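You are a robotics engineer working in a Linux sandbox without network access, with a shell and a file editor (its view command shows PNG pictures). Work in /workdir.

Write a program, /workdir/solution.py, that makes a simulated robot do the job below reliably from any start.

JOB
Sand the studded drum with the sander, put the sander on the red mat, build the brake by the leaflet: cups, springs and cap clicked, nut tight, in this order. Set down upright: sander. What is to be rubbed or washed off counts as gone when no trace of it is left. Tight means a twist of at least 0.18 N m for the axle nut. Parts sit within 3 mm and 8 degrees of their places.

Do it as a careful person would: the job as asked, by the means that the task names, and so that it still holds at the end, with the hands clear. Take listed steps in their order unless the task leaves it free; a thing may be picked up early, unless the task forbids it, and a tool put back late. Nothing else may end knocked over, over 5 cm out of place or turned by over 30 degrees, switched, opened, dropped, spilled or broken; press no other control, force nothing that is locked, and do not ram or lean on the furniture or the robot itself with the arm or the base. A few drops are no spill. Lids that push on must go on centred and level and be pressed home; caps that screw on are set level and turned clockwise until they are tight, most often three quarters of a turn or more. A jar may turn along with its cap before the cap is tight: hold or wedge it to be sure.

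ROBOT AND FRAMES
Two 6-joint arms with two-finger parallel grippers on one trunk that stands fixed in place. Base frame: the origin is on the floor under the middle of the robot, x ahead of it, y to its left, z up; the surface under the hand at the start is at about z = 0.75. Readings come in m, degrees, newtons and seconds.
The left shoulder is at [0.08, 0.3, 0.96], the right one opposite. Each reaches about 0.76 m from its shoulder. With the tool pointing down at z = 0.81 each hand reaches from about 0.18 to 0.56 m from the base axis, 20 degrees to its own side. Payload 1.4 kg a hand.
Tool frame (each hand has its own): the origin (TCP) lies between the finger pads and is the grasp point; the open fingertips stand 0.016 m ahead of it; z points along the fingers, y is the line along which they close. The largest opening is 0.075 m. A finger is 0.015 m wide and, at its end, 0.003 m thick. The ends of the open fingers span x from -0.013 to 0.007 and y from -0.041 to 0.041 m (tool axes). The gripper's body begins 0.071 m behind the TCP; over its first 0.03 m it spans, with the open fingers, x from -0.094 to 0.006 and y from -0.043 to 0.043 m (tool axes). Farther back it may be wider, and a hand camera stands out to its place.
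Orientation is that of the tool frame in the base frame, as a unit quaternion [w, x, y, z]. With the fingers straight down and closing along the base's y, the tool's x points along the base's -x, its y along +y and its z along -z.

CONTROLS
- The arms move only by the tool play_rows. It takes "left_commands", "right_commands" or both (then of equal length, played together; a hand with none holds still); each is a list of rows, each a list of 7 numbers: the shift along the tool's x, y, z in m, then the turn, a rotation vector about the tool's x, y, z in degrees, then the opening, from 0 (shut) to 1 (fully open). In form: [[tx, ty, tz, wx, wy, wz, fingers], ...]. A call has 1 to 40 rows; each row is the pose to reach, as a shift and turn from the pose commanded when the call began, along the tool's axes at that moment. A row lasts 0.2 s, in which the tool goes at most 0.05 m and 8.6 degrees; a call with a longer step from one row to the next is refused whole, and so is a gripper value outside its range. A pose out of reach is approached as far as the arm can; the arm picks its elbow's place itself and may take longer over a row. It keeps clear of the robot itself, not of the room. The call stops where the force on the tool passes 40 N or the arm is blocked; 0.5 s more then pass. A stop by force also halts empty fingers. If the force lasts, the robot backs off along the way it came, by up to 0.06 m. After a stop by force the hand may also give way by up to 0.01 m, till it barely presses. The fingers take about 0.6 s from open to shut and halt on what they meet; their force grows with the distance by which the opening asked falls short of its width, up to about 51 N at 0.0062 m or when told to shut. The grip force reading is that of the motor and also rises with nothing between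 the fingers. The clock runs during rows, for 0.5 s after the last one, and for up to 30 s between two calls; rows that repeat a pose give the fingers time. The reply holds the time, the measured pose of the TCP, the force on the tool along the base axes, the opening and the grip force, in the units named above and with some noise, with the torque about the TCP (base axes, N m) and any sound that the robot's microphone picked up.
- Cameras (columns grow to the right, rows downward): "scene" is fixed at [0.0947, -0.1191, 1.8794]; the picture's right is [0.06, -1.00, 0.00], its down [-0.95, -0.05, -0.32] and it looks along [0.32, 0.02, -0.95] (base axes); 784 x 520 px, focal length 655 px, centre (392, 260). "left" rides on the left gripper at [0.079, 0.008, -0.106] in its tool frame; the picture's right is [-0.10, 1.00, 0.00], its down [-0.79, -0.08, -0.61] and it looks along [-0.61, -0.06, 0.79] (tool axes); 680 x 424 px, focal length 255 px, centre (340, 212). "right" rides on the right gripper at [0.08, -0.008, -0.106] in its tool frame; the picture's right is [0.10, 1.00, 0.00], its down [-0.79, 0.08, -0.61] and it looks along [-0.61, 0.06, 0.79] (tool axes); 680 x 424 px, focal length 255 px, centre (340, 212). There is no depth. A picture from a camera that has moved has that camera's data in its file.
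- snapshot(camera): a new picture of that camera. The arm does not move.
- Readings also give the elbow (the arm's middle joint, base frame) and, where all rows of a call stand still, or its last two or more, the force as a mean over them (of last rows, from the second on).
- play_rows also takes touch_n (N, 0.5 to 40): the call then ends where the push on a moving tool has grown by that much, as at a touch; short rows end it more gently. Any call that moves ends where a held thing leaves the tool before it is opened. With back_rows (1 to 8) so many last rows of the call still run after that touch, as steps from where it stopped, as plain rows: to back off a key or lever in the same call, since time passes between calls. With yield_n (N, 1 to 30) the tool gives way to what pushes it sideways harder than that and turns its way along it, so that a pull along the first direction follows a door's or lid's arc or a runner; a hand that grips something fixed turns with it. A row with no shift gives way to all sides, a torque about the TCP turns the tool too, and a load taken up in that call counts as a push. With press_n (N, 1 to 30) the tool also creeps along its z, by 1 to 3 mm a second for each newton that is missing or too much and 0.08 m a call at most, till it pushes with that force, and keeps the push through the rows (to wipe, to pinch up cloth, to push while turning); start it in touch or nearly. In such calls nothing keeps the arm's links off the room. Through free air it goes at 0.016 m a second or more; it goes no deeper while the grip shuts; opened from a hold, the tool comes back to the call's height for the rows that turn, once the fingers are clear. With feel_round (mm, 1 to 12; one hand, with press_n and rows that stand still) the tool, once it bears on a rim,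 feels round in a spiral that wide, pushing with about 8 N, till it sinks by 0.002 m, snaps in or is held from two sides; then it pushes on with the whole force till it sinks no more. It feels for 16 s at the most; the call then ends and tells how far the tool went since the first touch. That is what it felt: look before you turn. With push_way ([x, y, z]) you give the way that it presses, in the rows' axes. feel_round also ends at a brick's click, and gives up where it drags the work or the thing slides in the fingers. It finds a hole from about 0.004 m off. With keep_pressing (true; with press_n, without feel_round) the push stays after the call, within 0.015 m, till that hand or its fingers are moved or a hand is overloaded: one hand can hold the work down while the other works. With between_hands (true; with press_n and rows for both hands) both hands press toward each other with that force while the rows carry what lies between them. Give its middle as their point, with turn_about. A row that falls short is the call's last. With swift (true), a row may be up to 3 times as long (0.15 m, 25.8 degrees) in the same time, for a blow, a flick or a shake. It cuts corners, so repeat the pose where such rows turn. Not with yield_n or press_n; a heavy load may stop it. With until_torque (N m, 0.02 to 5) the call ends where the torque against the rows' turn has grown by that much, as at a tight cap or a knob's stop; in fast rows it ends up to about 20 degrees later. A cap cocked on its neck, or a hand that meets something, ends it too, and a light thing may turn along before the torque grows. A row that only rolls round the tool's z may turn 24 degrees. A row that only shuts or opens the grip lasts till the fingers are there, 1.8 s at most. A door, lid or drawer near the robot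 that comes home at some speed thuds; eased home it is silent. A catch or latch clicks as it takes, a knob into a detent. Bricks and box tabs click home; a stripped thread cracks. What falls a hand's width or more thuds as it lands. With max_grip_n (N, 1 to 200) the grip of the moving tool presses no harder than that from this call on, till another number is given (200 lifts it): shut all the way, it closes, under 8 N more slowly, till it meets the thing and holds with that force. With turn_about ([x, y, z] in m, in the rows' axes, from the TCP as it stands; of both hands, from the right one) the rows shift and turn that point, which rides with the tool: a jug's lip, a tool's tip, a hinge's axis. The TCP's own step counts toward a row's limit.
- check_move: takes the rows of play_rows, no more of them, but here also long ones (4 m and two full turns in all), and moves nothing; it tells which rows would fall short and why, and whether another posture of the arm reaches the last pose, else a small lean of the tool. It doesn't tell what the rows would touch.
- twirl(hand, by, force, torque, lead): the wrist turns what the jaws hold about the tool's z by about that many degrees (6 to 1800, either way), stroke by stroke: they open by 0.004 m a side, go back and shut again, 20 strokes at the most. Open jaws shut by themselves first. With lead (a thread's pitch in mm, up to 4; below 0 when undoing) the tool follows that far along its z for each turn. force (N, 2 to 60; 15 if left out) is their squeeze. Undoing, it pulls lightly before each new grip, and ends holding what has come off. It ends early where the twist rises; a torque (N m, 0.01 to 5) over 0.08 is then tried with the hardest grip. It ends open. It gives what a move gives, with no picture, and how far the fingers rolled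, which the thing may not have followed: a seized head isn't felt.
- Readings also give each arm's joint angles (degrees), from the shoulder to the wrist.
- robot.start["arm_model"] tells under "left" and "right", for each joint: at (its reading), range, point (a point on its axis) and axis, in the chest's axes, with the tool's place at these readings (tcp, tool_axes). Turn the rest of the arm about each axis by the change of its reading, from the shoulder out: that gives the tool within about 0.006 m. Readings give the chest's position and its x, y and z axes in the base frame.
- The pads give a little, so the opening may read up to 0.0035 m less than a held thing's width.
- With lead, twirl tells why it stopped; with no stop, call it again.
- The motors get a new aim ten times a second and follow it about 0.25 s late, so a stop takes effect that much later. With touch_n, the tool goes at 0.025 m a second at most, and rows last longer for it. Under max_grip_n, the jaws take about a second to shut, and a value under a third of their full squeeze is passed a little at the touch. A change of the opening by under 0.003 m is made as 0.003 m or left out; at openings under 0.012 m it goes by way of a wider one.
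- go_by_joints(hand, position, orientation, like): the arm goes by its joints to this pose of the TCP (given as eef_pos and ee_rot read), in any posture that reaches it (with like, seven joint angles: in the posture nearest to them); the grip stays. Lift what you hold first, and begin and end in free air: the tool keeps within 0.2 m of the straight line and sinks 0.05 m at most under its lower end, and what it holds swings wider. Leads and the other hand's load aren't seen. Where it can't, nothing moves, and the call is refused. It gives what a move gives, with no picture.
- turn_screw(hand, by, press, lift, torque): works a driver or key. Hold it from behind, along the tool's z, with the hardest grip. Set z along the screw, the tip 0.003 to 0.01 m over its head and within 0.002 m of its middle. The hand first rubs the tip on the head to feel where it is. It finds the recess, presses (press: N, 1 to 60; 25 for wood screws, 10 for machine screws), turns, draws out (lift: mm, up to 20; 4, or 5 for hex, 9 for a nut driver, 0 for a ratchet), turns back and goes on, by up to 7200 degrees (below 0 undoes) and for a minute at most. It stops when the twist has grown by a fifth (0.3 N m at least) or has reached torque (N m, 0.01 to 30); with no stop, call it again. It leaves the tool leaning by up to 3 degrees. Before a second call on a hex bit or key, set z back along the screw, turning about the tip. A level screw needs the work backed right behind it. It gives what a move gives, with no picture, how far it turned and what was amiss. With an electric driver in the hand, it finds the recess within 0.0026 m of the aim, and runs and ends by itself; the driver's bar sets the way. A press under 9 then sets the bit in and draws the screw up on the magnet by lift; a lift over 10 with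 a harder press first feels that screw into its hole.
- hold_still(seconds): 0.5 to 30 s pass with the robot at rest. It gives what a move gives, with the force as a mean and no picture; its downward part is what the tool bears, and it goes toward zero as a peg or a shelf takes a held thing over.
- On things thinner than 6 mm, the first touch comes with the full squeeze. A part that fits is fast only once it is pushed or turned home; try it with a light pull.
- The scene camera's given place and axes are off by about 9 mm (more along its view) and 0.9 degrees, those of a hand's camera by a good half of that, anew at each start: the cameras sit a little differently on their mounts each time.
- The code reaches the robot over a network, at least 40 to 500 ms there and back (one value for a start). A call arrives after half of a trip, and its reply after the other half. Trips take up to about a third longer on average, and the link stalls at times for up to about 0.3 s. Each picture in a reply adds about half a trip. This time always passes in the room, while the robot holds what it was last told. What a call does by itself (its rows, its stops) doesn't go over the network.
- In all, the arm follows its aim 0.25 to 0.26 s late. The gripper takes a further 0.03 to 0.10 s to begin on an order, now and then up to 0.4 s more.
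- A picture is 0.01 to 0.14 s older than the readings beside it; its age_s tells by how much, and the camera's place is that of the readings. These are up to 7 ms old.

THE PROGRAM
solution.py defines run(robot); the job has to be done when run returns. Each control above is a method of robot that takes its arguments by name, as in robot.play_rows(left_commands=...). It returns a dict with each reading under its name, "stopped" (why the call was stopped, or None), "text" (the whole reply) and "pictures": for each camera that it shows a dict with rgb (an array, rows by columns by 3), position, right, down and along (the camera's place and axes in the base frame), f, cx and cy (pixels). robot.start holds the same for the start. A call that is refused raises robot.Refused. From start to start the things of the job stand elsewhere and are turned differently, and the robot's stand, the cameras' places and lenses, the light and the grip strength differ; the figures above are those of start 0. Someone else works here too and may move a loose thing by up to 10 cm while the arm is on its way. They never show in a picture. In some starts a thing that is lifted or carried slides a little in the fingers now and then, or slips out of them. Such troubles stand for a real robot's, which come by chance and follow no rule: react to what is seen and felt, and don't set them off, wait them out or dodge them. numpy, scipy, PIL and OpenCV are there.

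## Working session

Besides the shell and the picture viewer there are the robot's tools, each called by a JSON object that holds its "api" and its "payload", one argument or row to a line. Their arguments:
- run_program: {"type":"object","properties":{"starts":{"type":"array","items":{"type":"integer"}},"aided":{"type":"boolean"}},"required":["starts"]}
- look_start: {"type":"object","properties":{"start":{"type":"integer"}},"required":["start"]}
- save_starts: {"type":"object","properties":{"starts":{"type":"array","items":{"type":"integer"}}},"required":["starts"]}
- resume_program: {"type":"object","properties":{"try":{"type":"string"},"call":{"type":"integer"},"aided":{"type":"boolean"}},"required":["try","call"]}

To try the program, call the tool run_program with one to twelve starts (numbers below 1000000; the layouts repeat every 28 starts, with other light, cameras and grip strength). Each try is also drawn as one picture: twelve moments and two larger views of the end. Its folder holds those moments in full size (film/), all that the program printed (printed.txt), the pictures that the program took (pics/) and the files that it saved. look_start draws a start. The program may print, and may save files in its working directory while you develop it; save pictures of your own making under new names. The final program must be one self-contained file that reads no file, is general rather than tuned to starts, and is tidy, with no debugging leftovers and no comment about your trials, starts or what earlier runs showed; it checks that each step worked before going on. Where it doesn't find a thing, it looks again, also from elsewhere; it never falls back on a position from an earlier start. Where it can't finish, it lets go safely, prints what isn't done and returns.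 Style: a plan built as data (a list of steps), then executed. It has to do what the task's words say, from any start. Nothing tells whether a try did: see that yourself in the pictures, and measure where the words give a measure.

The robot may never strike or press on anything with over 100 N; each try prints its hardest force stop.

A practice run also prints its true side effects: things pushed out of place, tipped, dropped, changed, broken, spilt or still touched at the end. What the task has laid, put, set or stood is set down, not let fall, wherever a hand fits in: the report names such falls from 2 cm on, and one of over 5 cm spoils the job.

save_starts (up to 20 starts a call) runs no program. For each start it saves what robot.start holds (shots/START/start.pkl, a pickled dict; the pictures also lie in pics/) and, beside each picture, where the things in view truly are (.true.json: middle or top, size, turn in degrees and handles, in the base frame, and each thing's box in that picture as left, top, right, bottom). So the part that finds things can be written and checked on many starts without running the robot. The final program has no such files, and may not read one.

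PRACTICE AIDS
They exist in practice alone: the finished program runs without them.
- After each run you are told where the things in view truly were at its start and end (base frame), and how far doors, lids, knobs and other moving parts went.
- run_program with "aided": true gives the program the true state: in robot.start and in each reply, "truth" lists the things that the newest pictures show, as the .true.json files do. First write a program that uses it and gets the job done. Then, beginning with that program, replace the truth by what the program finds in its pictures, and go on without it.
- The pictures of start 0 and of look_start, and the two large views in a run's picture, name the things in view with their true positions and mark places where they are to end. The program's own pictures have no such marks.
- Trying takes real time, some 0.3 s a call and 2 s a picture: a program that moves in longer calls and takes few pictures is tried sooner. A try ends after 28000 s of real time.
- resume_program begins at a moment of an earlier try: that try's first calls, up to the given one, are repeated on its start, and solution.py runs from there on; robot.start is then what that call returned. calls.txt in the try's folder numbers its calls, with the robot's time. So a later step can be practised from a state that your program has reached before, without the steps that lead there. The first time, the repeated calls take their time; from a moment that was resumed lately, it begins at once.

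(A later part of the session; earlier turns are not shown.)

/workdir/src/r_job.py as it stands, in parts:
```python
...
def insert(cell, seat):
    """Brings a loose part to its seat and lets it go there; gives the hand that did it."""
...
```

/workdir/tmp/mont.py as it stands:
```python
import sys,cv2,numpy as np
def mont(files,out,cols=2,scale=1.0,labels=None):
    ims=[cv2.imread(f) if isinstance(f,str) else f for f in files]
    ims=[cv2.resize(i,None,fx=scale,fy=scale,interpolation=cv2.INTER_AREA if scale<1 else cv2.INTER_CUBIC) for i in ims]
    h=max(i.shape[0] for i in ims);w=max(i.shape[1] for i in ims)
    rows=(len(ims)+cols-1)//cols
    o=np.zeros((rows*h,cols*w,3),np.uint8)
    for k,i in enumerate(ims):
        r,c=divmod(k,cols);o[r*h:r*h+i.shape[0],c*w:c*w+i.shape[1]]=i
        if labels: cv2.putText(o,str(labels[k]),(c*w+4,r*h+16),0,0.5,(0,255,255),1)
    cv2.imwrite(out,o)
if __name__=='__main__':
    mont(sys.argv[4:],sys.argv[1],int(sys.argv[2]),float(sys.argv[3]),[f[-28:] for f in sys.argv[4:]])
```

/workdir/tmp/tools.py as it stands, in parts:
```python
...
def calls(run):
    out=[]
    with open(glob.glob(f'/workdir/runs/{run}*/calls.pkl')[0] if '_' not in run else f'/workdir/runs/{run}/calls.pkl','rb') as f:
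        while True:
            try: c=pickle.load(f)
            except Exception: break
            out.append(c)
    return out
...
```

```bash
cd /workdir && cat src/p_find.py src/q_survey.py
```

```text
# ---------------------------------------------------------------------------------------------
# Finding: a kind's paint is sought all over the bench, and the best places are tried by its edges.
# ---------------------------------------------------------------------------------------------

CELL_SIZE, PROBES = 3.0, 80


@functools.cache
def probes(kind, lie):
    """For each paint: points of a lying thing that have it, and points just round the thing."""
    points = apply(lying(kind, lie), kind.points)
    low, high = points[:, :2].min(0) - 12, points[:, :2].max(0) + 12
    plan = np.mgrid[low[0]:high[0]:1.5, low[1]:high[1]:1.5].reshape(2, -1).T
    distances, nearest = cKDTree(points[:, :2]).query(plan)
    around = np.c_[plan, points[nearest, 2]][(distances > 6) & (distances < 8)]
    ends = np.abs(kind.points[:, 0]) > kind.waist
    parts = {kind.paint: points[~ends], "dark": points[ends]} if ends.any() else {kind.paint: points}
    return {paint: [group[np.linspace(0, len(group) - 1, PROBES).astype(int)] for group in (part, around)]
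            for paint, part in parts.items()}


def lying(kind, lie):
    """A thing's pose with its middle over the origin; lie 0 is on the bench, 1 on a fixture."""
    return shift(*-apply(kind.lies[lie], kind.middle)[:2]) @ kind.lies[lie]


class View:
    """A picture from a known place. doubt: about that place, in degrees."""

    def __init__(self, picture, eye, hiders, doubt=0.5):
        self.picture, self.eye, self.hiders, self.doubt = picture, eye, hiders, doubt

    def uncovered(self, faces):
        """Which pixels are clear of some triangles."""
        faces, covered = apply(inv(self.eye), faces), np.zeros(self.picture.rgb.shape[:2], np.uint8)
        for corners in self.picture.project(faces[(faces[..., 2] > 5).all(1)]).clip(-9000, 9000).astype(np.int32):
            cv2.fillConvexPoly(covered, corners, 1)
        return cv2.dilate(covered, np.ones((5, 5), np.uint8)) == 0


class Search:
    """Looks for things within a box on the bench, given in some frame, in some views."""

    doubt = np.array([10, 10, 0.3, 0.05, 0.05, 8])   # about a place that the paint shows

    def __init__(self, frame, area, views, known=()):
        self.grid, self.size = frame @ shift(*area[0]), ((area[2] - area[0]) / CELL_SIZE).astype(int)
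        self.views, self.faces = [], [NO_FACES]
        for view in views:
            view.open = view.uncovered(view.hiders)
            view.weights = self.weights(view).astype(np.float32)
            weights = view.weights * self.chart(view, view.open, 0)
            if weights.sum() > 300:
                colours = np.log(view.picture.smooth + 8)
                view.colours = colours - np.median(self.chart(view, colours, 0)[weights > 0.2 * weights.max()], 0)
                self.views.append(view)
        self.fixtures, self.taken = np.zeros((2, *self.size), np.uint8)
        for thing in known:
            self.note(thing.kind, thing.pose)

    def note(self, kind, pose):
        """Takes a known thing into account."""
        faces, fixture = apply(pose, kind.shape.faces), kind in FIXTURES
        for corners in (apply(inv(self.grid), faces[faces[..., 2].min(1) < 50])[..., 1::-1] / CELL_SIZE).round():
            cv2.fillConvexPoly(self.fixtures if fixture else self.taken, corners.astype(np.int32), 1)
        if not fixture:
            self.faces.append(faces)
            for view in self.views:
                view.open &= view.uncovered(faces)

    def berths(self, kind):
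        """The ways in which a thing may rest: its lie, the height of its floor, and where it can do so."""
        roomy = ndimage.distance_transform_edt(1 - self.taken) * CELL_SIZE > min(np.ptp(kind.points[:, :2], axis=0).min() / 2, 10)
        return [(lie, 0, roomy & (self.fixtures == lie)) for lie in range(len(kind.lies))]

    def spots(self, view, height):
        """Maps (row, column, 1) of the grid at a height to the camera's frame."""
        return (inv(view.eye) @ self.grid @ shift(z=height))[:3, [0, 1, 3]] * [CELL_SIZE, CELL_SIZE, 1]

    def chart(self, view, image, height):
        lens = np.r_[np.c_[view.picture.focal * np.eye(2), view.picture.centre], [UP]]
        return cv2.warpPerspective(image.astype(np.float32), (lens @ self.spots(view, height))[:, [1, 0, 2]],
                                   tuple(self.size[::-1]), flags=cv2.INTER_LINEAR | cv2.WARP_INVERSE_MAP)

    def weights(self, view):
        """How sharply a view shows each place: pixels to the mm, up to 1."""
        depth = np.tensordot(self.spots(view, 0)[2], [*np.indices(self.size), np.ones(self.size)], 1)
        return np.where(depth > 50, view.picture.focal * np.sqrt(view.eye[2, 3] / depth.clip(50) ** 3), 0).clip(0, 1)

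    def candidates(self, kind, count):
        """The poses at which the paint best fills the thing and stays out of what is round it."""
        reach = np.linalg.norm(kind.points[:, :2] - kind.middle[:2], axis=1).max()
        margin = int((reach + 16) / CELL_SIZE) + 2

        @functools.cache
        def likeness(paint, view):
            mixes = [view.colours @ np.float32(PAINTS[name]) for name in paint.split()]
            return np.dstack([np.maximum.reduce(mixes).clip(0, 1) * view.open, view.open])

        @functools.cache
        def layer(paint, level):
            sums = sum(self.chart(view, likeness(paint, view), 6 * level) * view.weights[..., None] for view in self.views)
            patches = cv2.morphologyEx(sums[..., 0] / (sums[..., 1] + 0.15), cv2.MORPH_TOPHAT, np.ones((2 * margin - 7,) * 2))
            return np.pad(patches, margin)

        def mean(paint, points):
            cells = np.round(points / [CELL_SIZE, CELL_SIZE, 6] + [margin, margin, 0]).astype(int)
            return sum(layer(paint, level)[i:i + self.size[0], j:j + self.size[1]] for i, j, level in cells) / len(cells)

        def score(lie, pose):
            parts = [mean(paint, apply(pose, inside)) - mean(paint, apply(pose, around))
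                     for paint, (inside, around) in probes(kind, lie).items()]
            return np.clip(parts, 0, None).prod(0) ** (1 / len(parts))

        tries = [(lie, shift(z=floor) @ rz(yaw), where)
                 for lie, floor, where in self.berths(kind) for yaw in yaws_to_try(kind, kind.lies[lie])]
        scores = np.array([score(lie, pose) * where for lie, pose, where in tries], np.float32)
        found = []
        for _ in range(count):
            k, i, j = np.unravel_index(scores.argmax(), scores.shape)
            lie, pose, _ = tries[k]
            found.append((float(scores[k, i, j]), self.grid @ shift(i * CELL_SIZE, j * CELL_SIZE) @ pose @ lying(kind, lie)))
            alike = [other[:3, 0] @ pose[:3, 0] > 0.8 for _, other, _ in tries]
            near = int(reach / CELL_SIZE / 2) + 3
            scores[alike, max(i - near, 0):i + near + 1, max(j - near, 0):j + near + 1] = -1
        return found

    def clearest(self, kind, pose, count):
        points = apply(pose, kind.points[::len(kind.points) // 60])
        merits = []
        for view in self.views:
            seen = apply(inv(view.eye), points)
            shown = view.picture.shows(seen) & (view.picture.sample(view.picture.project(seen)[None], np.uint8(view.open))[0] > 0)
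            merits.append(shown.mean() ** 2 * view.picture.focal / np.linalg.norm(seen.mean(0)))
        return [self.views[k] for k in np.argsort(merits)[::-1][:count] if merits[k] > 0.2 * max(merits)]

    def tried(self, kind, pose):
        """A pose made exact by the edges in the clearest views, and the share of the edges that were met."""
        belief, met, count = Belief(), 0.0, 10
        thing, astray = Thing(belief, kind, pose, self.doubt), min(np.ptp(kind.points[:, :2], axis=0).max() / 10, 15)
        for view in self.clearest(kind, pose, 3):
            belief.reset(view, [2, 2, 2] + [view.doubt] * 3)
            camera = functools.partial(belief.stepped, key=view, pose=view.eye, pivot=view.eye)
            reach, astray = view.picture.focal * (view.doubt / 40 + astray / np.linalg.norm((view.eye - pose)[:3, 3])), 0
            fit = belief.fit(view.picture, camera, [thing.sight], np.concatenate([view.hiders, *self.faces]), round(reach))
            belief.accept(fit)
            if kind is SPRING:
                unroll(thing, view.picture, camera(belief.mean)[0], thing.pose, np.concatenate([view.hiders, *self.faces]))
            met, count = met + fit.scores[0] * fit.counts[0] * np.exp(-fit.surprise ** 2 / 100), count + fit.counts[0]
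        return met / count, thing.pose

    def find(self, kinds, count=4):
        """The best find of one of some kinds, as its merit, kind and pose."""
        finds = [(paint, kind, pose) for kind in kinds for paint, pose in self.candidates(kind, count * kind.faint)]
        best = max(paint for paint, _, _ in finds)
        tries = [(paint + 0.2 * (kind.faint - 1), kind, *self.tried(kind, pose @ nearby))
                 for paint, kind, pose in finds if paint >= 0.6 * best / kind.faint for nearby in kind.nearby]
        paint, kind, edges, pose = max(tries, key=lambda found: found[0] + 2 * found[2])
        self.last = sorted([(round(t[0], 2), round(float(t[2]), 2)) for t in tries], key=lambda t: -t[0] - 2 * t[1])[:3]
        return paint + 2 * edges, kind, pose


class Rummage(Search):
    """Looks for a thing that may have come down askew and on top of others."""

    doubt = np.array([10, 10, 4, 8, 8, 8])

    def __init__(self, spot, views, known, name):
        super().__init__(shift(*spot[:2]), box(-120, 120, -120, 120), views, [thing for thing in known if thing.kind.name == name])
        self.faces += [apply(thing.pose, thing.kind.shape.faces) for thing in known]
        spindle = np.concatenate([NO_FACES] + [apply(thing.pose, SPINDLE.faces) for thing in known if thing.kind is PLATE])
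        for view in self.views:
            view.open &= view.uncovered(spindle)
        points = np.concatenate([apply(inv(self.grid) @ thing.pose, thing.kind.points) for thing in known])
        self.tops = np.zeros(self.size + 2)
        np.maximum.at(self.tops, tuple(np.clip(points[:, :2] / CELL_SIZE + 1.5, 0, self.size + 1).astype(int).T), points[:, 2])
        self.tops = self.tops[1:-1, 1:-1]

    def berths(self, kind):
        highest = ndimage.maximum_filter(self.tops, int(np.ptp(kind.points, axis=0).max() / CELL_SIZE))
        lowest = ndimage.minimum_filter(self.tops, 5)
        return [(0, floor, (highest > floor - 4) & (lowest < floor + 8)) for floor in np.arange(0, min(highest.max(), 140) + 4, 6)]


def yaws_to_try(kind, lie):
    if len(kind.turns) > 6 or kind in (PLATE, DRUM):
        return [0]
    if kind is LEAFLET:
        return np.arange(-66, 67, 6)   # it faces the robot
    return np.arange(0, 360 / (len(kind.turns) if lean(lie) < 1 else 1), 15)


# ---------------------------------------------------------------------------------------------
# The survey: the plate is found, the hands are measured against it, and then all else is sought.
# ---------------------------------------------------------------------------------------------

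SIGHT_LINE = unit([-0.25, 0.0, 1.0])   # from a hand's camera, clear of the fingers
AHEAD, WORK_AREA = box(200, 1000, -500, 600), box(-320, 360, -500, 520)
SURVEY_SPOTS = ((-170, 320), (30, 300), (220, 300), (100, 110), (-170, 110), (-160, -110), (40, -240), (-160, -340))
WANTED = (DRUM, MAT, SANDER, RIGHT_SHOE, LEFT_SHOE, CAP, BEARING, BEARING, SPACER, WASHER, SPRING, SPRING, NUT, CUP, CUP, CYLINDER)
JUST_FOUND, ASTRAY = np.array([[6, 6, 0.3, 0.05, 0.05, 3], [5, 5, 4, 7, 7, 7]])
LEAST_MERITS = (1.6, 1.55, 1.45, 1.3)   # of a find, round by round


def outlooks(cell, hand, point, facing=None):
    """Ever new poses from which a hand's camera has a point in clear view, rather from where it is facing; each with its cost."""
    yaw, pitch, swing, distance = np.mgrid[-45:46:15, -15:56:10, -20:21:20, 170:531:30].reshape(4, -1)
    poses = rz(heading(point - shoulder(hand.side)) + yaw) @ ry(180 - pitch) @ rx(swing)
    poses[:, :3, 3] = point - apply(poses, [hand.mount[:3, 3]])[:, 0] - distance[:, None] * (poses[:, :3, :3] @ SIGHT_LINE)
    room = cell.room(hand)
    joints = room.joints(poses)
    costs = strain(joints) + np.abs(distance - 230) / 50 + np.abs(pitch - 10) / 40 + np.where(poses[:, 2, 3] > 135, 0, np.inf)
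    if facing is not None:
        costs += np.degrees(np.arccos(-poses[:, :3, :3] @ SIGHT_LINE @ facing)) / 6
    near = point + unit(apply(poses, [hand.mount[:3, 3]])[:, 0] - point)[:, None] * np.arange(45, 130, 12)[:, None]
    costs[costs < np.inf] += 3 * (1 - room.gap(near[costs < np.inf]) / 20)   # for what stands in the line of sight
    while costs.min() < np.inf:
        k = costs.argmin()
        if room.free(poses[k:k + 1], FULL_OPENING)[0] >= WAY_MARGIN:
            yield costs[k], poses[k]
            costs += 4 * np.exp(-np.nansum(np.square(joints - joints[k]), axis=1) / 30 ** 2)
        costs[k] = np.inf


def next_view(outlook):
    for _, pose in outlook:
        return pose
    raise Failed("there is no clear view")


def view_from(cell, camera, doubt=0.5):
    picture = camera.snapshot()
    if cell.plate:
        cell.look(camera, cell.marks, 0, picture)
    held = [apply(hand.held.pose, hand.held.kind.shape.faces) for hand in cell.hands if hand.held]
    return View(picture, camera.eye, np.concatenate([cell.hiders(camera), camera.fingers, *held]), doubt)


def views_of(cell, spots, ranks):
    """Views of some spots on the bench, from the outlooks of some ranks of the better hand, and a view of it all."""
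    shots, views = [], []
    for spot, rank in itertools.product(spots, ranks):
        options = [(*option, hand) for hand in cell.hands for option in itertools.islice(outlooks(cell, hand, spot), rank, rank + 1)]
        shots += sorted(options, key=lambda option: option[0])[:1]
    for _, pose, hand in sorted(shots, key=lambda shot: (shot[2].parked, shot[2].side)):
        with contextlib.suppress(NoWay):
            cell.travel(hand, pose, None if hand.held else FULL_OPENING)
            views.append(view_from(cell, hand))
    cell.park_all()
    return views + [view_from(cell, cell.watcher)]


def seek(cell, wanted, spots):
    """Finds a thing for each of some kinds: first at some spots, then all over the bench and from other sides."""
    wanted, views = list(wanted), []
    for attempt, least in enumerate(LEAST_MERITS):
        views += views_of(cell, spots, [attempt])
        search, spots = Search(cell.plate.pose, WORK_AREA, views, cell.things), []
        for kind in list(wanted):
            merit, like, pose = search.find(SHOES if kind in SHOES else [kind], 4 + attempt)
            pose = pose @ rz(0 if like is kind else 180)
            LOG("seek", attempt, kind.name, f"{merit:.2f}", apply(inv(cell.plate.pose), pose[:3, 3]), search.last)
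            if merit > least:
                search.note(kind, pose)
                cell.add(kind, pose, doubt_of(kind))
                wanted.remove(kind)
            else:
                spots += [apply(pose, kind.middle)] if kind is not LEAFLET else survey_spots(cell)[4:6]
        if not wanted:
            return
        if attempt and LEAFLET not in wanted:
            spots += survey_spots(cell)
    raise Failed(f"the {wanted[0].name} is nowhere to be seen")


def doubt_of(kind):
    """About a thing that has just been found where it lies flat."""
    return JUST_FOUND + (kind is SPRING or kind in TIPPED) * np.array([0, 0, 0.3, 3, 3, 0])


def find_again(cell, thing):
    """Finds a thing that has been moved or has fallen; it may lie on its side, or on top of others."""
    place, name = apply(thing.pose, thing.kind.middle) * [1, 1, 0], thing.kind.name
    on_plate = np.linalg.norm((place - cell.plate.pose[:3, 3])[:2]) < 100
    kinds = [kind for kind in dict.fromkeys(WANTED + TIPPED) if kind.name == name]
    others = [other for other in cell.things if other is not thing]
    thing.put(shift(*place) @ lying(thing.kind, 0), JUST_FOUND)
    views, spots = views_of(cell, [place + SHOE_WEB * on_plate * UP], [0, 1]), []
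    for attempt, least in enumerate(LEAST_MERITS):
        if attempt:
            views += views_of(cell, spots, [attempt + 1])
        merit, kind, pose = Search(cell.plate.pose, WORK_AREA, views, others).find(kinds, 4 + attempt)
        doubt, middle = doubt_of(kind), apply(pose, kind.middle)
        LOG("again", attempt, name, kind in TIPPED, f"{merit:.2f}", middle)
        spots = [middle] + survey_spots(cell) * (attempt == 1)
        if thing.kind not in (DRUM, MAT) and (merit < least or cell.room(cell.hands[0], [thing]).gap(apply(pose, kind.points)) < 10):
            perched = Rummage(place if merit < least else middle, views, others, name).find(kinds, 4 + attempt)
            LOG("perched", perched[1] in TIPPED, f"{perched[0]:.2f}", pose_step(perched[2]))
            spots += [apply(perched[2], kind.middle)]
            if perched[0] > merit + 0.08:
                (merit, kind, pose), doubt = perched, ASTRAY
        if merit > least:
            thing.kind = kind
            return thing.put(pose, doubt)
    raise Hopeless(f"the {name} is nowhere to be seen")


def survey_spots(cell):
    return [apply(cell.plate.pose, [*spot, 0]) for spot in SURVEY_SPOTS]


def find_fingers(cell, hand):
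    """The fingers in a hand's picture show where its camera sits."""
    belief, picture = cell.belief, hand.snapshot()
    ways = np.eye(len(belief.mean))[belief.blocks[hand.side, "mount"]][:3]
    fits = [belief.fit(picture, hand.camera, hand.sights, hand.body, 0, (8, *SPREADS), step @ ways)
            for step in itertools.product((-6, 0, 6), (-6, 0, 6), (-12, 0, 12))]
    belief.accept(max(fits, key=lambda fit: sum(fit.scores) - fit.surprise / 30))


def find_plate(cell):
    """Finds the plate with cameras that are not yet measured."""
    views = [view_from(cell, cell.watcher, 1.0)]
    for hand in cell.hands:
        hand.forget()
        find_fingers(cell, hand)
        hand.go(shift(z=max(185 - hand.pose[2, 3], 0)) @ hand.pose @ ry(-15))
        hand.sync()
    for yaw in (-15, 10, -40):
        for hand in cell.hands:
            side = SIDES[hand.side]
            cell.move(hand, tool_pose([330, side * 200, 235], side * yaw, 15))
            views.append(view_from(cell, hand, 4.0))
            cell.park(hand)
        views.append(view_from(cell, cell.watcher, 1.0))
        search = Search(np.eye(4), AHEAD, views)
        merit, _, pose = search.find([PLATE], 8)
        LOG("plate", merit, pose_step(pose), search.last)
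        if merit > 1.1:
            return cell.add(PLATE, shift(*pose[:2, 3]), [15, 15, 0.7, 0.01, 0.01, 6])
    raise Failed("the backing plate is nowhere to be seen")


def turn_plate(cell, hand, picture):
    """Turns the plate's pose to where its pins fit a picture best."""
    base = shift(*cell.plate.base[:2, 3])

    def merit(yaw):
        cell.plate.base = base @ rz(yaw)
        return cell.belief.fit(picture, hand.camera, [cell.plate.sight], hand.solid, 60, (12, 8, *SPREADS)).scores[0]

    cell.plate.base = base @ rz(max(range(-60, 61, 10), key=merit))


def measure_hand(cell, hand, first):
    """Looks at the plate from several sides, which shows the arm's and the camera's errors."""
    good = 0
    for _, pose in itertools.islice(outlooks(cell, hand, apply(cell.plate.pose, [0, 0, 60])), 12):
        with contextlib.suppress(NoWay):
            cell.travel(hand, pose)
            picture = hand.snapshot()
            if first and not good:
                turn_plate(cell, hand, picture)
            good += cell.look(hand, [cell.plate], 60 if good < 3 else 10, picture, 0.53, (12, 8, *SPREADS))
        if good == 5:
            hand.measured = True
            return
    raise Failed(f"the {hand.side} hand cannot make out the backing plate")


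def nearer_hand(cell, thing):
    return min(cell.hands, key=lambda hand: distance_from(hand, thing))


def tell_shoes_apart(cell):
    """The shoes are mirror images with much the same outline; a close look at each shows which is which."""
    shoes = [cell.the(kind) for kind in SHOES]
    views = views_of(cell, [apply(shoe.pose, shoe.kind.middle) for shoe in shoes], [0])
    search = Search(cell.plate.pose, WORK_AREA, views, [thing for thing in cell.things if thing not in shoes])
    ways = [[(*search.tried(kind, shoe.pose @ rz(0 if kind is shoe.kind else 180)), kind) for shoe, kind in zip(shoes, kinds)]
            for kinds in (SHOES, SHOES[::-1])]
    LOG("shoes", [[round(float(f[0]), 2) for f in way] for way in ways])
    for shoe, (_, pose, kind) in zip(shoes, max(ways, key=lambda way: way[0][0] + way[1][0])):
        shoe.kind = kind
        shoe.put(pose, JUST_FOUND)


def survey(cell):
    cell.things, cell.plate, cell.lost = [], None, set()
    cell.plate = find_plate(cell)
    nearer = nearer_hand(cell, cell.plate)
    measure_hand(cell, nearer, True)
    measure_hand(cell, cell.other(nearer), False)
    cell.park_all()
    cell.look(cell.watcher, [cell.plate], 24)
    for kind, pose in FIXTURES.items():
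        cell.add(kind, cell.plate.pose @ pose, RESTING)
    seek(cell, [LEAFLET], apply(cell.plate.pose, [(30, 120, 60), (30, -120, 60)]))
    seek(cell, WANTED, survey_spots(cell))
    tell_shoes_apart(cell)
```

```bash
cd /workdir && tmp/lg 069_57 1535 1600 "STEP|route|took|FAILED|HEARD|again|perch|NARROW" 150 | head -40; tmp/lg 069_94 66 140 "STEP|route|took|FAILED|HEARD|again|perch|rub|look|NARROW" 150 | tail -24
```

```text
[1538] STEP 17 click the cap on t 2592.4 cpu 303.7
[1538] route cap -0.1 1 l7@[596 395 0]:-0.1 l7@[544 68 133]:0.0
[1547] took cap left off [-0 -0.8 -0.1 -0 0 0.1] opening 49.0 [0.4 -0.4 1.3]
[1549] route cap 0.2 2 l1@[596 394 33]:0.0 l1@[544 68 133]:0.2
[1550] FAILED click the cap on the cap is not where it should be fit:2979 insert:2943 run:1932 enter:1885 approach:1861 travel:1415 move:1424 follow:9
[1560] again 0 cap False 1.09 [767.3 351 15.2]
[1560] perched False 1.08 [734.8 355.6 3.6 5.1 -5.3 0.4]
[1566] again 1 cap False 1.06 [757.8 357.3 15.3]
[1566] perched False 1.01 [737.8 352.4 4.1 2.7 -7.2 0.9]
[1589] again 2 cap False 1.12 [738.2 351.2 15.2]
[1589] perched False 0.95 [736.4 350.8 4.3 2 -6.4 1.3]
[1595] again 3 cap False 1.07 [755.1 354 15.1]
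[1595] perched False 0.94 [738.3 352.8 4.4 -0 -9.4 -3.6]
[1595] FAILED click the cap on the cap is nowhere to be seen find_again:2767
[104] rub 202.5 19.0 48 0 15
[106] look r drum:0.52/100 sander:0.73/157 f0.82 s2.5 
[109] rubbed None T[536,-200,48]/91/0
[109] rub 247.5 0.3 54 -20 30
[111] look r drum:0.58/240 sander:0.75/158 f0.82 s3.7 
[114] rubbed None T[568,-188,48]/97/0
[114] rub 292.5 9.9 30 -20 30
[116] look r drum:0.16/206 sander:0.67/158 f0.83 s4.0 BAD
[116] look r drum:0.18/292 sander:0.67/158 f0.83 s4.5 BAD
[116] look r sander:0.68/158 drum:0.15/196 f0.83 s1.6 BAD
[118] look r drum:0.26/122 f0.82 s2.2 BAD
[118] look r drum:0.25/116 f0.82 s1.4 BAD
[118] FAILED sand the drum the drum is not where it should be sand_drum:2885 rub:2057
[122] look r plate:0.68/559 f0.81 s2.3 
[124] look r plate:0.72/616 f0.79 s1.6 
[126] look s plate:0.69/804 f0.69 s0.6 
[126] again 0 drum False 1.84 [579.3 -189 47.8]
[126] route sander -0.1 1 r1@[261 -581 192]:0.0 r1@[447 -99 0]:-0.1
[128] look r sander:0.74/158 f0.79 s0.8 
[134] look r sander:0.76/158 f0.74 s2.3 
[134] FAILED sand the drum there is no place where both hands can lift the drum sand_drum:2876 bring_drum_near:2984 lifting_place:2169
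[136] FAILED sand the drum there is no place where both hands can lift the drum sand_drum:2876 bring_drum_near:2984 lifting_place:2169
[138] FAILED sand the drum there is no place where both hands can lift the drum sand_drum:2876 bring_drum_near:2984 lifting_place:2169
[140] FAILED sand the drum there is no place where both hands can lift the drum sand_drum:2876 bring_drum_near:2984 lifting_place:2169
```

```bash
cd /workdir && cat tmp/raw.py | head -20; for a in "59 122 125" "59 133 135" "59 173 175" "62 107 109" "65 109 111" "76 132 134" "57 123 125" "94 112 114"; do set -- $a; echo "== $a"; python tmp/raw.py 069_start$1 $2 $3 2>&1 | cut -c1-330; tmp/lg 069_$1 $(($2-4)) $3 "rub|sink|bear" ; done; python - <<'EOF'
import sys; sys.path.insert(0,'/workdir/tmp')
from tools import *
for name,kw,r in calls('069_start57')[::-1]:
    if isinstance(r,dict) and r.get('truth') and any('cap' in t['name'] for t in r['truth']): print([t for t in r['truth'] if 'cap' in t['name']]); break
EOF
```

```text
from tools import *
run,a,b=sys.argv[1],int(sys.argv[2]),int(sys.argv[3]); n=0
for name,kw,r in calls(run):
    if name in('view','overlay','start'): continue
    n+=1
    if a<=n<=b:
        if isinstance(r,str): print(n,name,'REFUSED',r[:200]); continue
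        if name=='snapshot': print(n,name,kw['camera']); continue
        sides=[s for s in('left','right') if s+'_commands' in kw or kw.get('hand')==s]
        print(n,name[:6],*[f"{s[0]} {np.round(np.array(r[s+'_eef_pos'])*1000-BENCH).astype(int).tolist()} q{np.round(r[s+'_joint angles']).astype(int).tolist()} o{r[s+'_opening']*1000:.0f} F{np.round(r[s+'_ft_force']).astype(int).tolist()}" for s in sides],np.round(kw['like'],0).tolist() if 'like' in kw else '',(r.get('stopped') or '')[:100])
== 59 122 125
122 snapshot right
123 play_r r [419, 0, 63] q[53, 35, 0, 122, -28, 129, 3] o57 F[-2, 5, 2]  
124 play_r r [418, -49, 72] q[48, 28, 0, 131, -33, 126, 0] o57 F[0, 1, -1]  stopped in row 17 (right hand): the force on the tool passed its limit at 51 N (the readings are fro
125 go_by_ r [418, -48, 72] q[48, 28, 0, 131, -33, 126, 0] o57 F[-1, 0, 0] [48.0, 28.0, 0.0, 131.0, -33.0, 126.0, -0.0] 
[120] rubbed None T[501,-48,48]/146/0
[120] rub 112.5 1.9 60 20 -15
[124] rubbed stopped in row 17 (right hand): the force on the tool passed its limit at 51 N (the readings are from after the stop); the commanded pose
[125] rub 157.5 13.5 54 0 0
== 59 133 135
133 play_r r [513, -120, 78] q[14, 33, 0, 107, 6, 81, 66] o57 F[2, -3, 3]  
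134 play_r r [470, -123, 69] q[15, 28, 0, 117, 2, 82, 67] o57 F[1, 0, -1]  stopped in row 7 (right hand): the force on the tool passed its limit at 40 N (the readings are from
135 go_by_ r [471, -123, 69] q[15, 28, 0, 117, 2, 82, 67] o57 F[0, 0, 0] [15.0, 28.0, 0.0, 118.0, 2.0, 81.0, 67.0] 
[130] rubbed None T[508,-44,48]/146/0
[130] rub 202.5 2.0 36 0 75
[134] rubbed stopped in row 7 (right hand): the force on the tool passed its limit at 40 N (the readings are from after the stop); the commanded pose 
[135] rub 247.5 13.1 30 -10 45
== 59 173 175
173 play_r r [306, -126, 37] q[33, 12, 0, 143, -2, 85, -6] o57 F[0, 0, -2]  
174 play_r r [305, -127, 34] q[34, 13, 0, 143, -2, 85, -6] o57 F[0, 0, 0]  stopped in row 2 (right hand): the force on the tool passed its limit at 40 N (the readings are from
175 play_r r [305, -128, 34] q[33, 13, 0, 143, -2, 85, -6] o57 F[-1, -2, 6]  
== 62 107 109
107 snapshot right
108 play_r r [442, -235, 87] q[9, 11, 0, 145, -28, 87, -3] o57 F[-2, 0, 3]  stopped in row 5 (right hand): the force on the tool passed its limit at 40 N (the readings are from
109 go_by_ r [442, -235, 87] q[9, 11, 0, 145, -28, 87, -3] o57 F[-2, -1, 2] [9.0, 11.0, 0.0, 145.0, -28.0, 87.0, -3.0] 
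[105] rubbed None T[526,-189,48]/89/0
[105] rub 202.5 22.7 48 0 0
[108] rubbed stopped in row 5 (right hand): the force on the tool passed its limit at 40 N (the readings are from after the stop); the commanded pose 
[109] rub 247.5 1.3 36 0 75
== 65 109 111
109 play_r r [434, -345, 70] q[-17, 19, 0, 128, 8, 79, 60] o57 F[-4, -4, 5]  
110 play_r r [456, -356, 73] q[-18, 22, 0, 123, 8, 80, 60] o57 F[1, 0, -1]  stopped in row 3 (right hand): the force on the tool passed its limit at 40 N (the readings are from
111 go_by_ r [456, -357, 72] q[-18, 22, 0, 123, 8, 80, 60] o57 F[-2, 0, 0] [-18.0, 22.0, 0.0, 123.0, 8.0, 80.0, 60.0] 
[105] rubbed None T[518,-286,48]/-94/0
[105] rub 247.5 1.1 30 0 75
[110] rubbed stopped in row 3 (right hand): the force on the tool passed its limit at 40 N (the readings are from after the stop); the commanded pose 
[111] rub 292.5 4.0 24 -20 30
== 76 132 134
132 play_r r [307, -419, 40] q[-27, 22, 0, 126, 29, 90, 4] o57 F[1, 1, 1]  
133 play_r r [307, -418, 36] q[-27, 22, 0, 126, 28, 89, 4] o57 F[0, -1, 0]  stopped in row 2 (right hand): the force on the tool passed its limit at 40 N (the readings are from
134 play_r r [306, -419, 36] q[-27, 22, 0, 126, 28, 90, 4] o57 F[-1, 1, 5]  
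== 57 123 125
123 snapshot right
124 play_r r [661, -197, 99] q[10, 52, 0, 67, 15, 91, 3] o57 F[-1, 0, -1]  stopped in row 40 (right hand): the arm was blocked; the commanded pose is now the measured one
125 go_by_ r [660, -198, 98] q[10, 53, 0, 67, 16, 91, 3] o57 F[0, 0, -1] [10.0, 52.0, 0.0, 67.0, 15.0, 91.0, 3.0] 
[121] rubbed None T[583,-186,48]/-159/0
[121] rub 337.5 45.3 42 0 0
[124] rubbed stopped in row 40 (right hand): the arm was blocked; the commanded pose is now the measured one T[583,-186,48]/-159/0
== 94 112 114
112 play_r r [464, -237, 70] q[-6, 26, 0, 129, -17, 55, 13] o57 F[3, -3, 1]  
113 play_r r [532, -284, 53] q[-11, 39, 0, 111, -10, 54, 10] o57 F[-4, -1, 3]  
114 play_r r [498, -285, 90] q[-12, 28, 0, 120, -9, 53, 9] o57 F[0, 0, -2]  
[109] rubbed None T[536,-200,48]/91/0
[109] rub 247.5 0.3 54 -20 30
[114] rubbed None T[568,-188,48]/97/0
[114] rub 292.5 9.9 30 -20 30
[{'name': 'dust cap', 'centre': [0.74, 0.354, 0.765], 'size': [0.059, 0.059, 0.03], 'yaw': 103.0, 'tilt': 180, 'foot_top_z': [0.75, 0.78]}]
```

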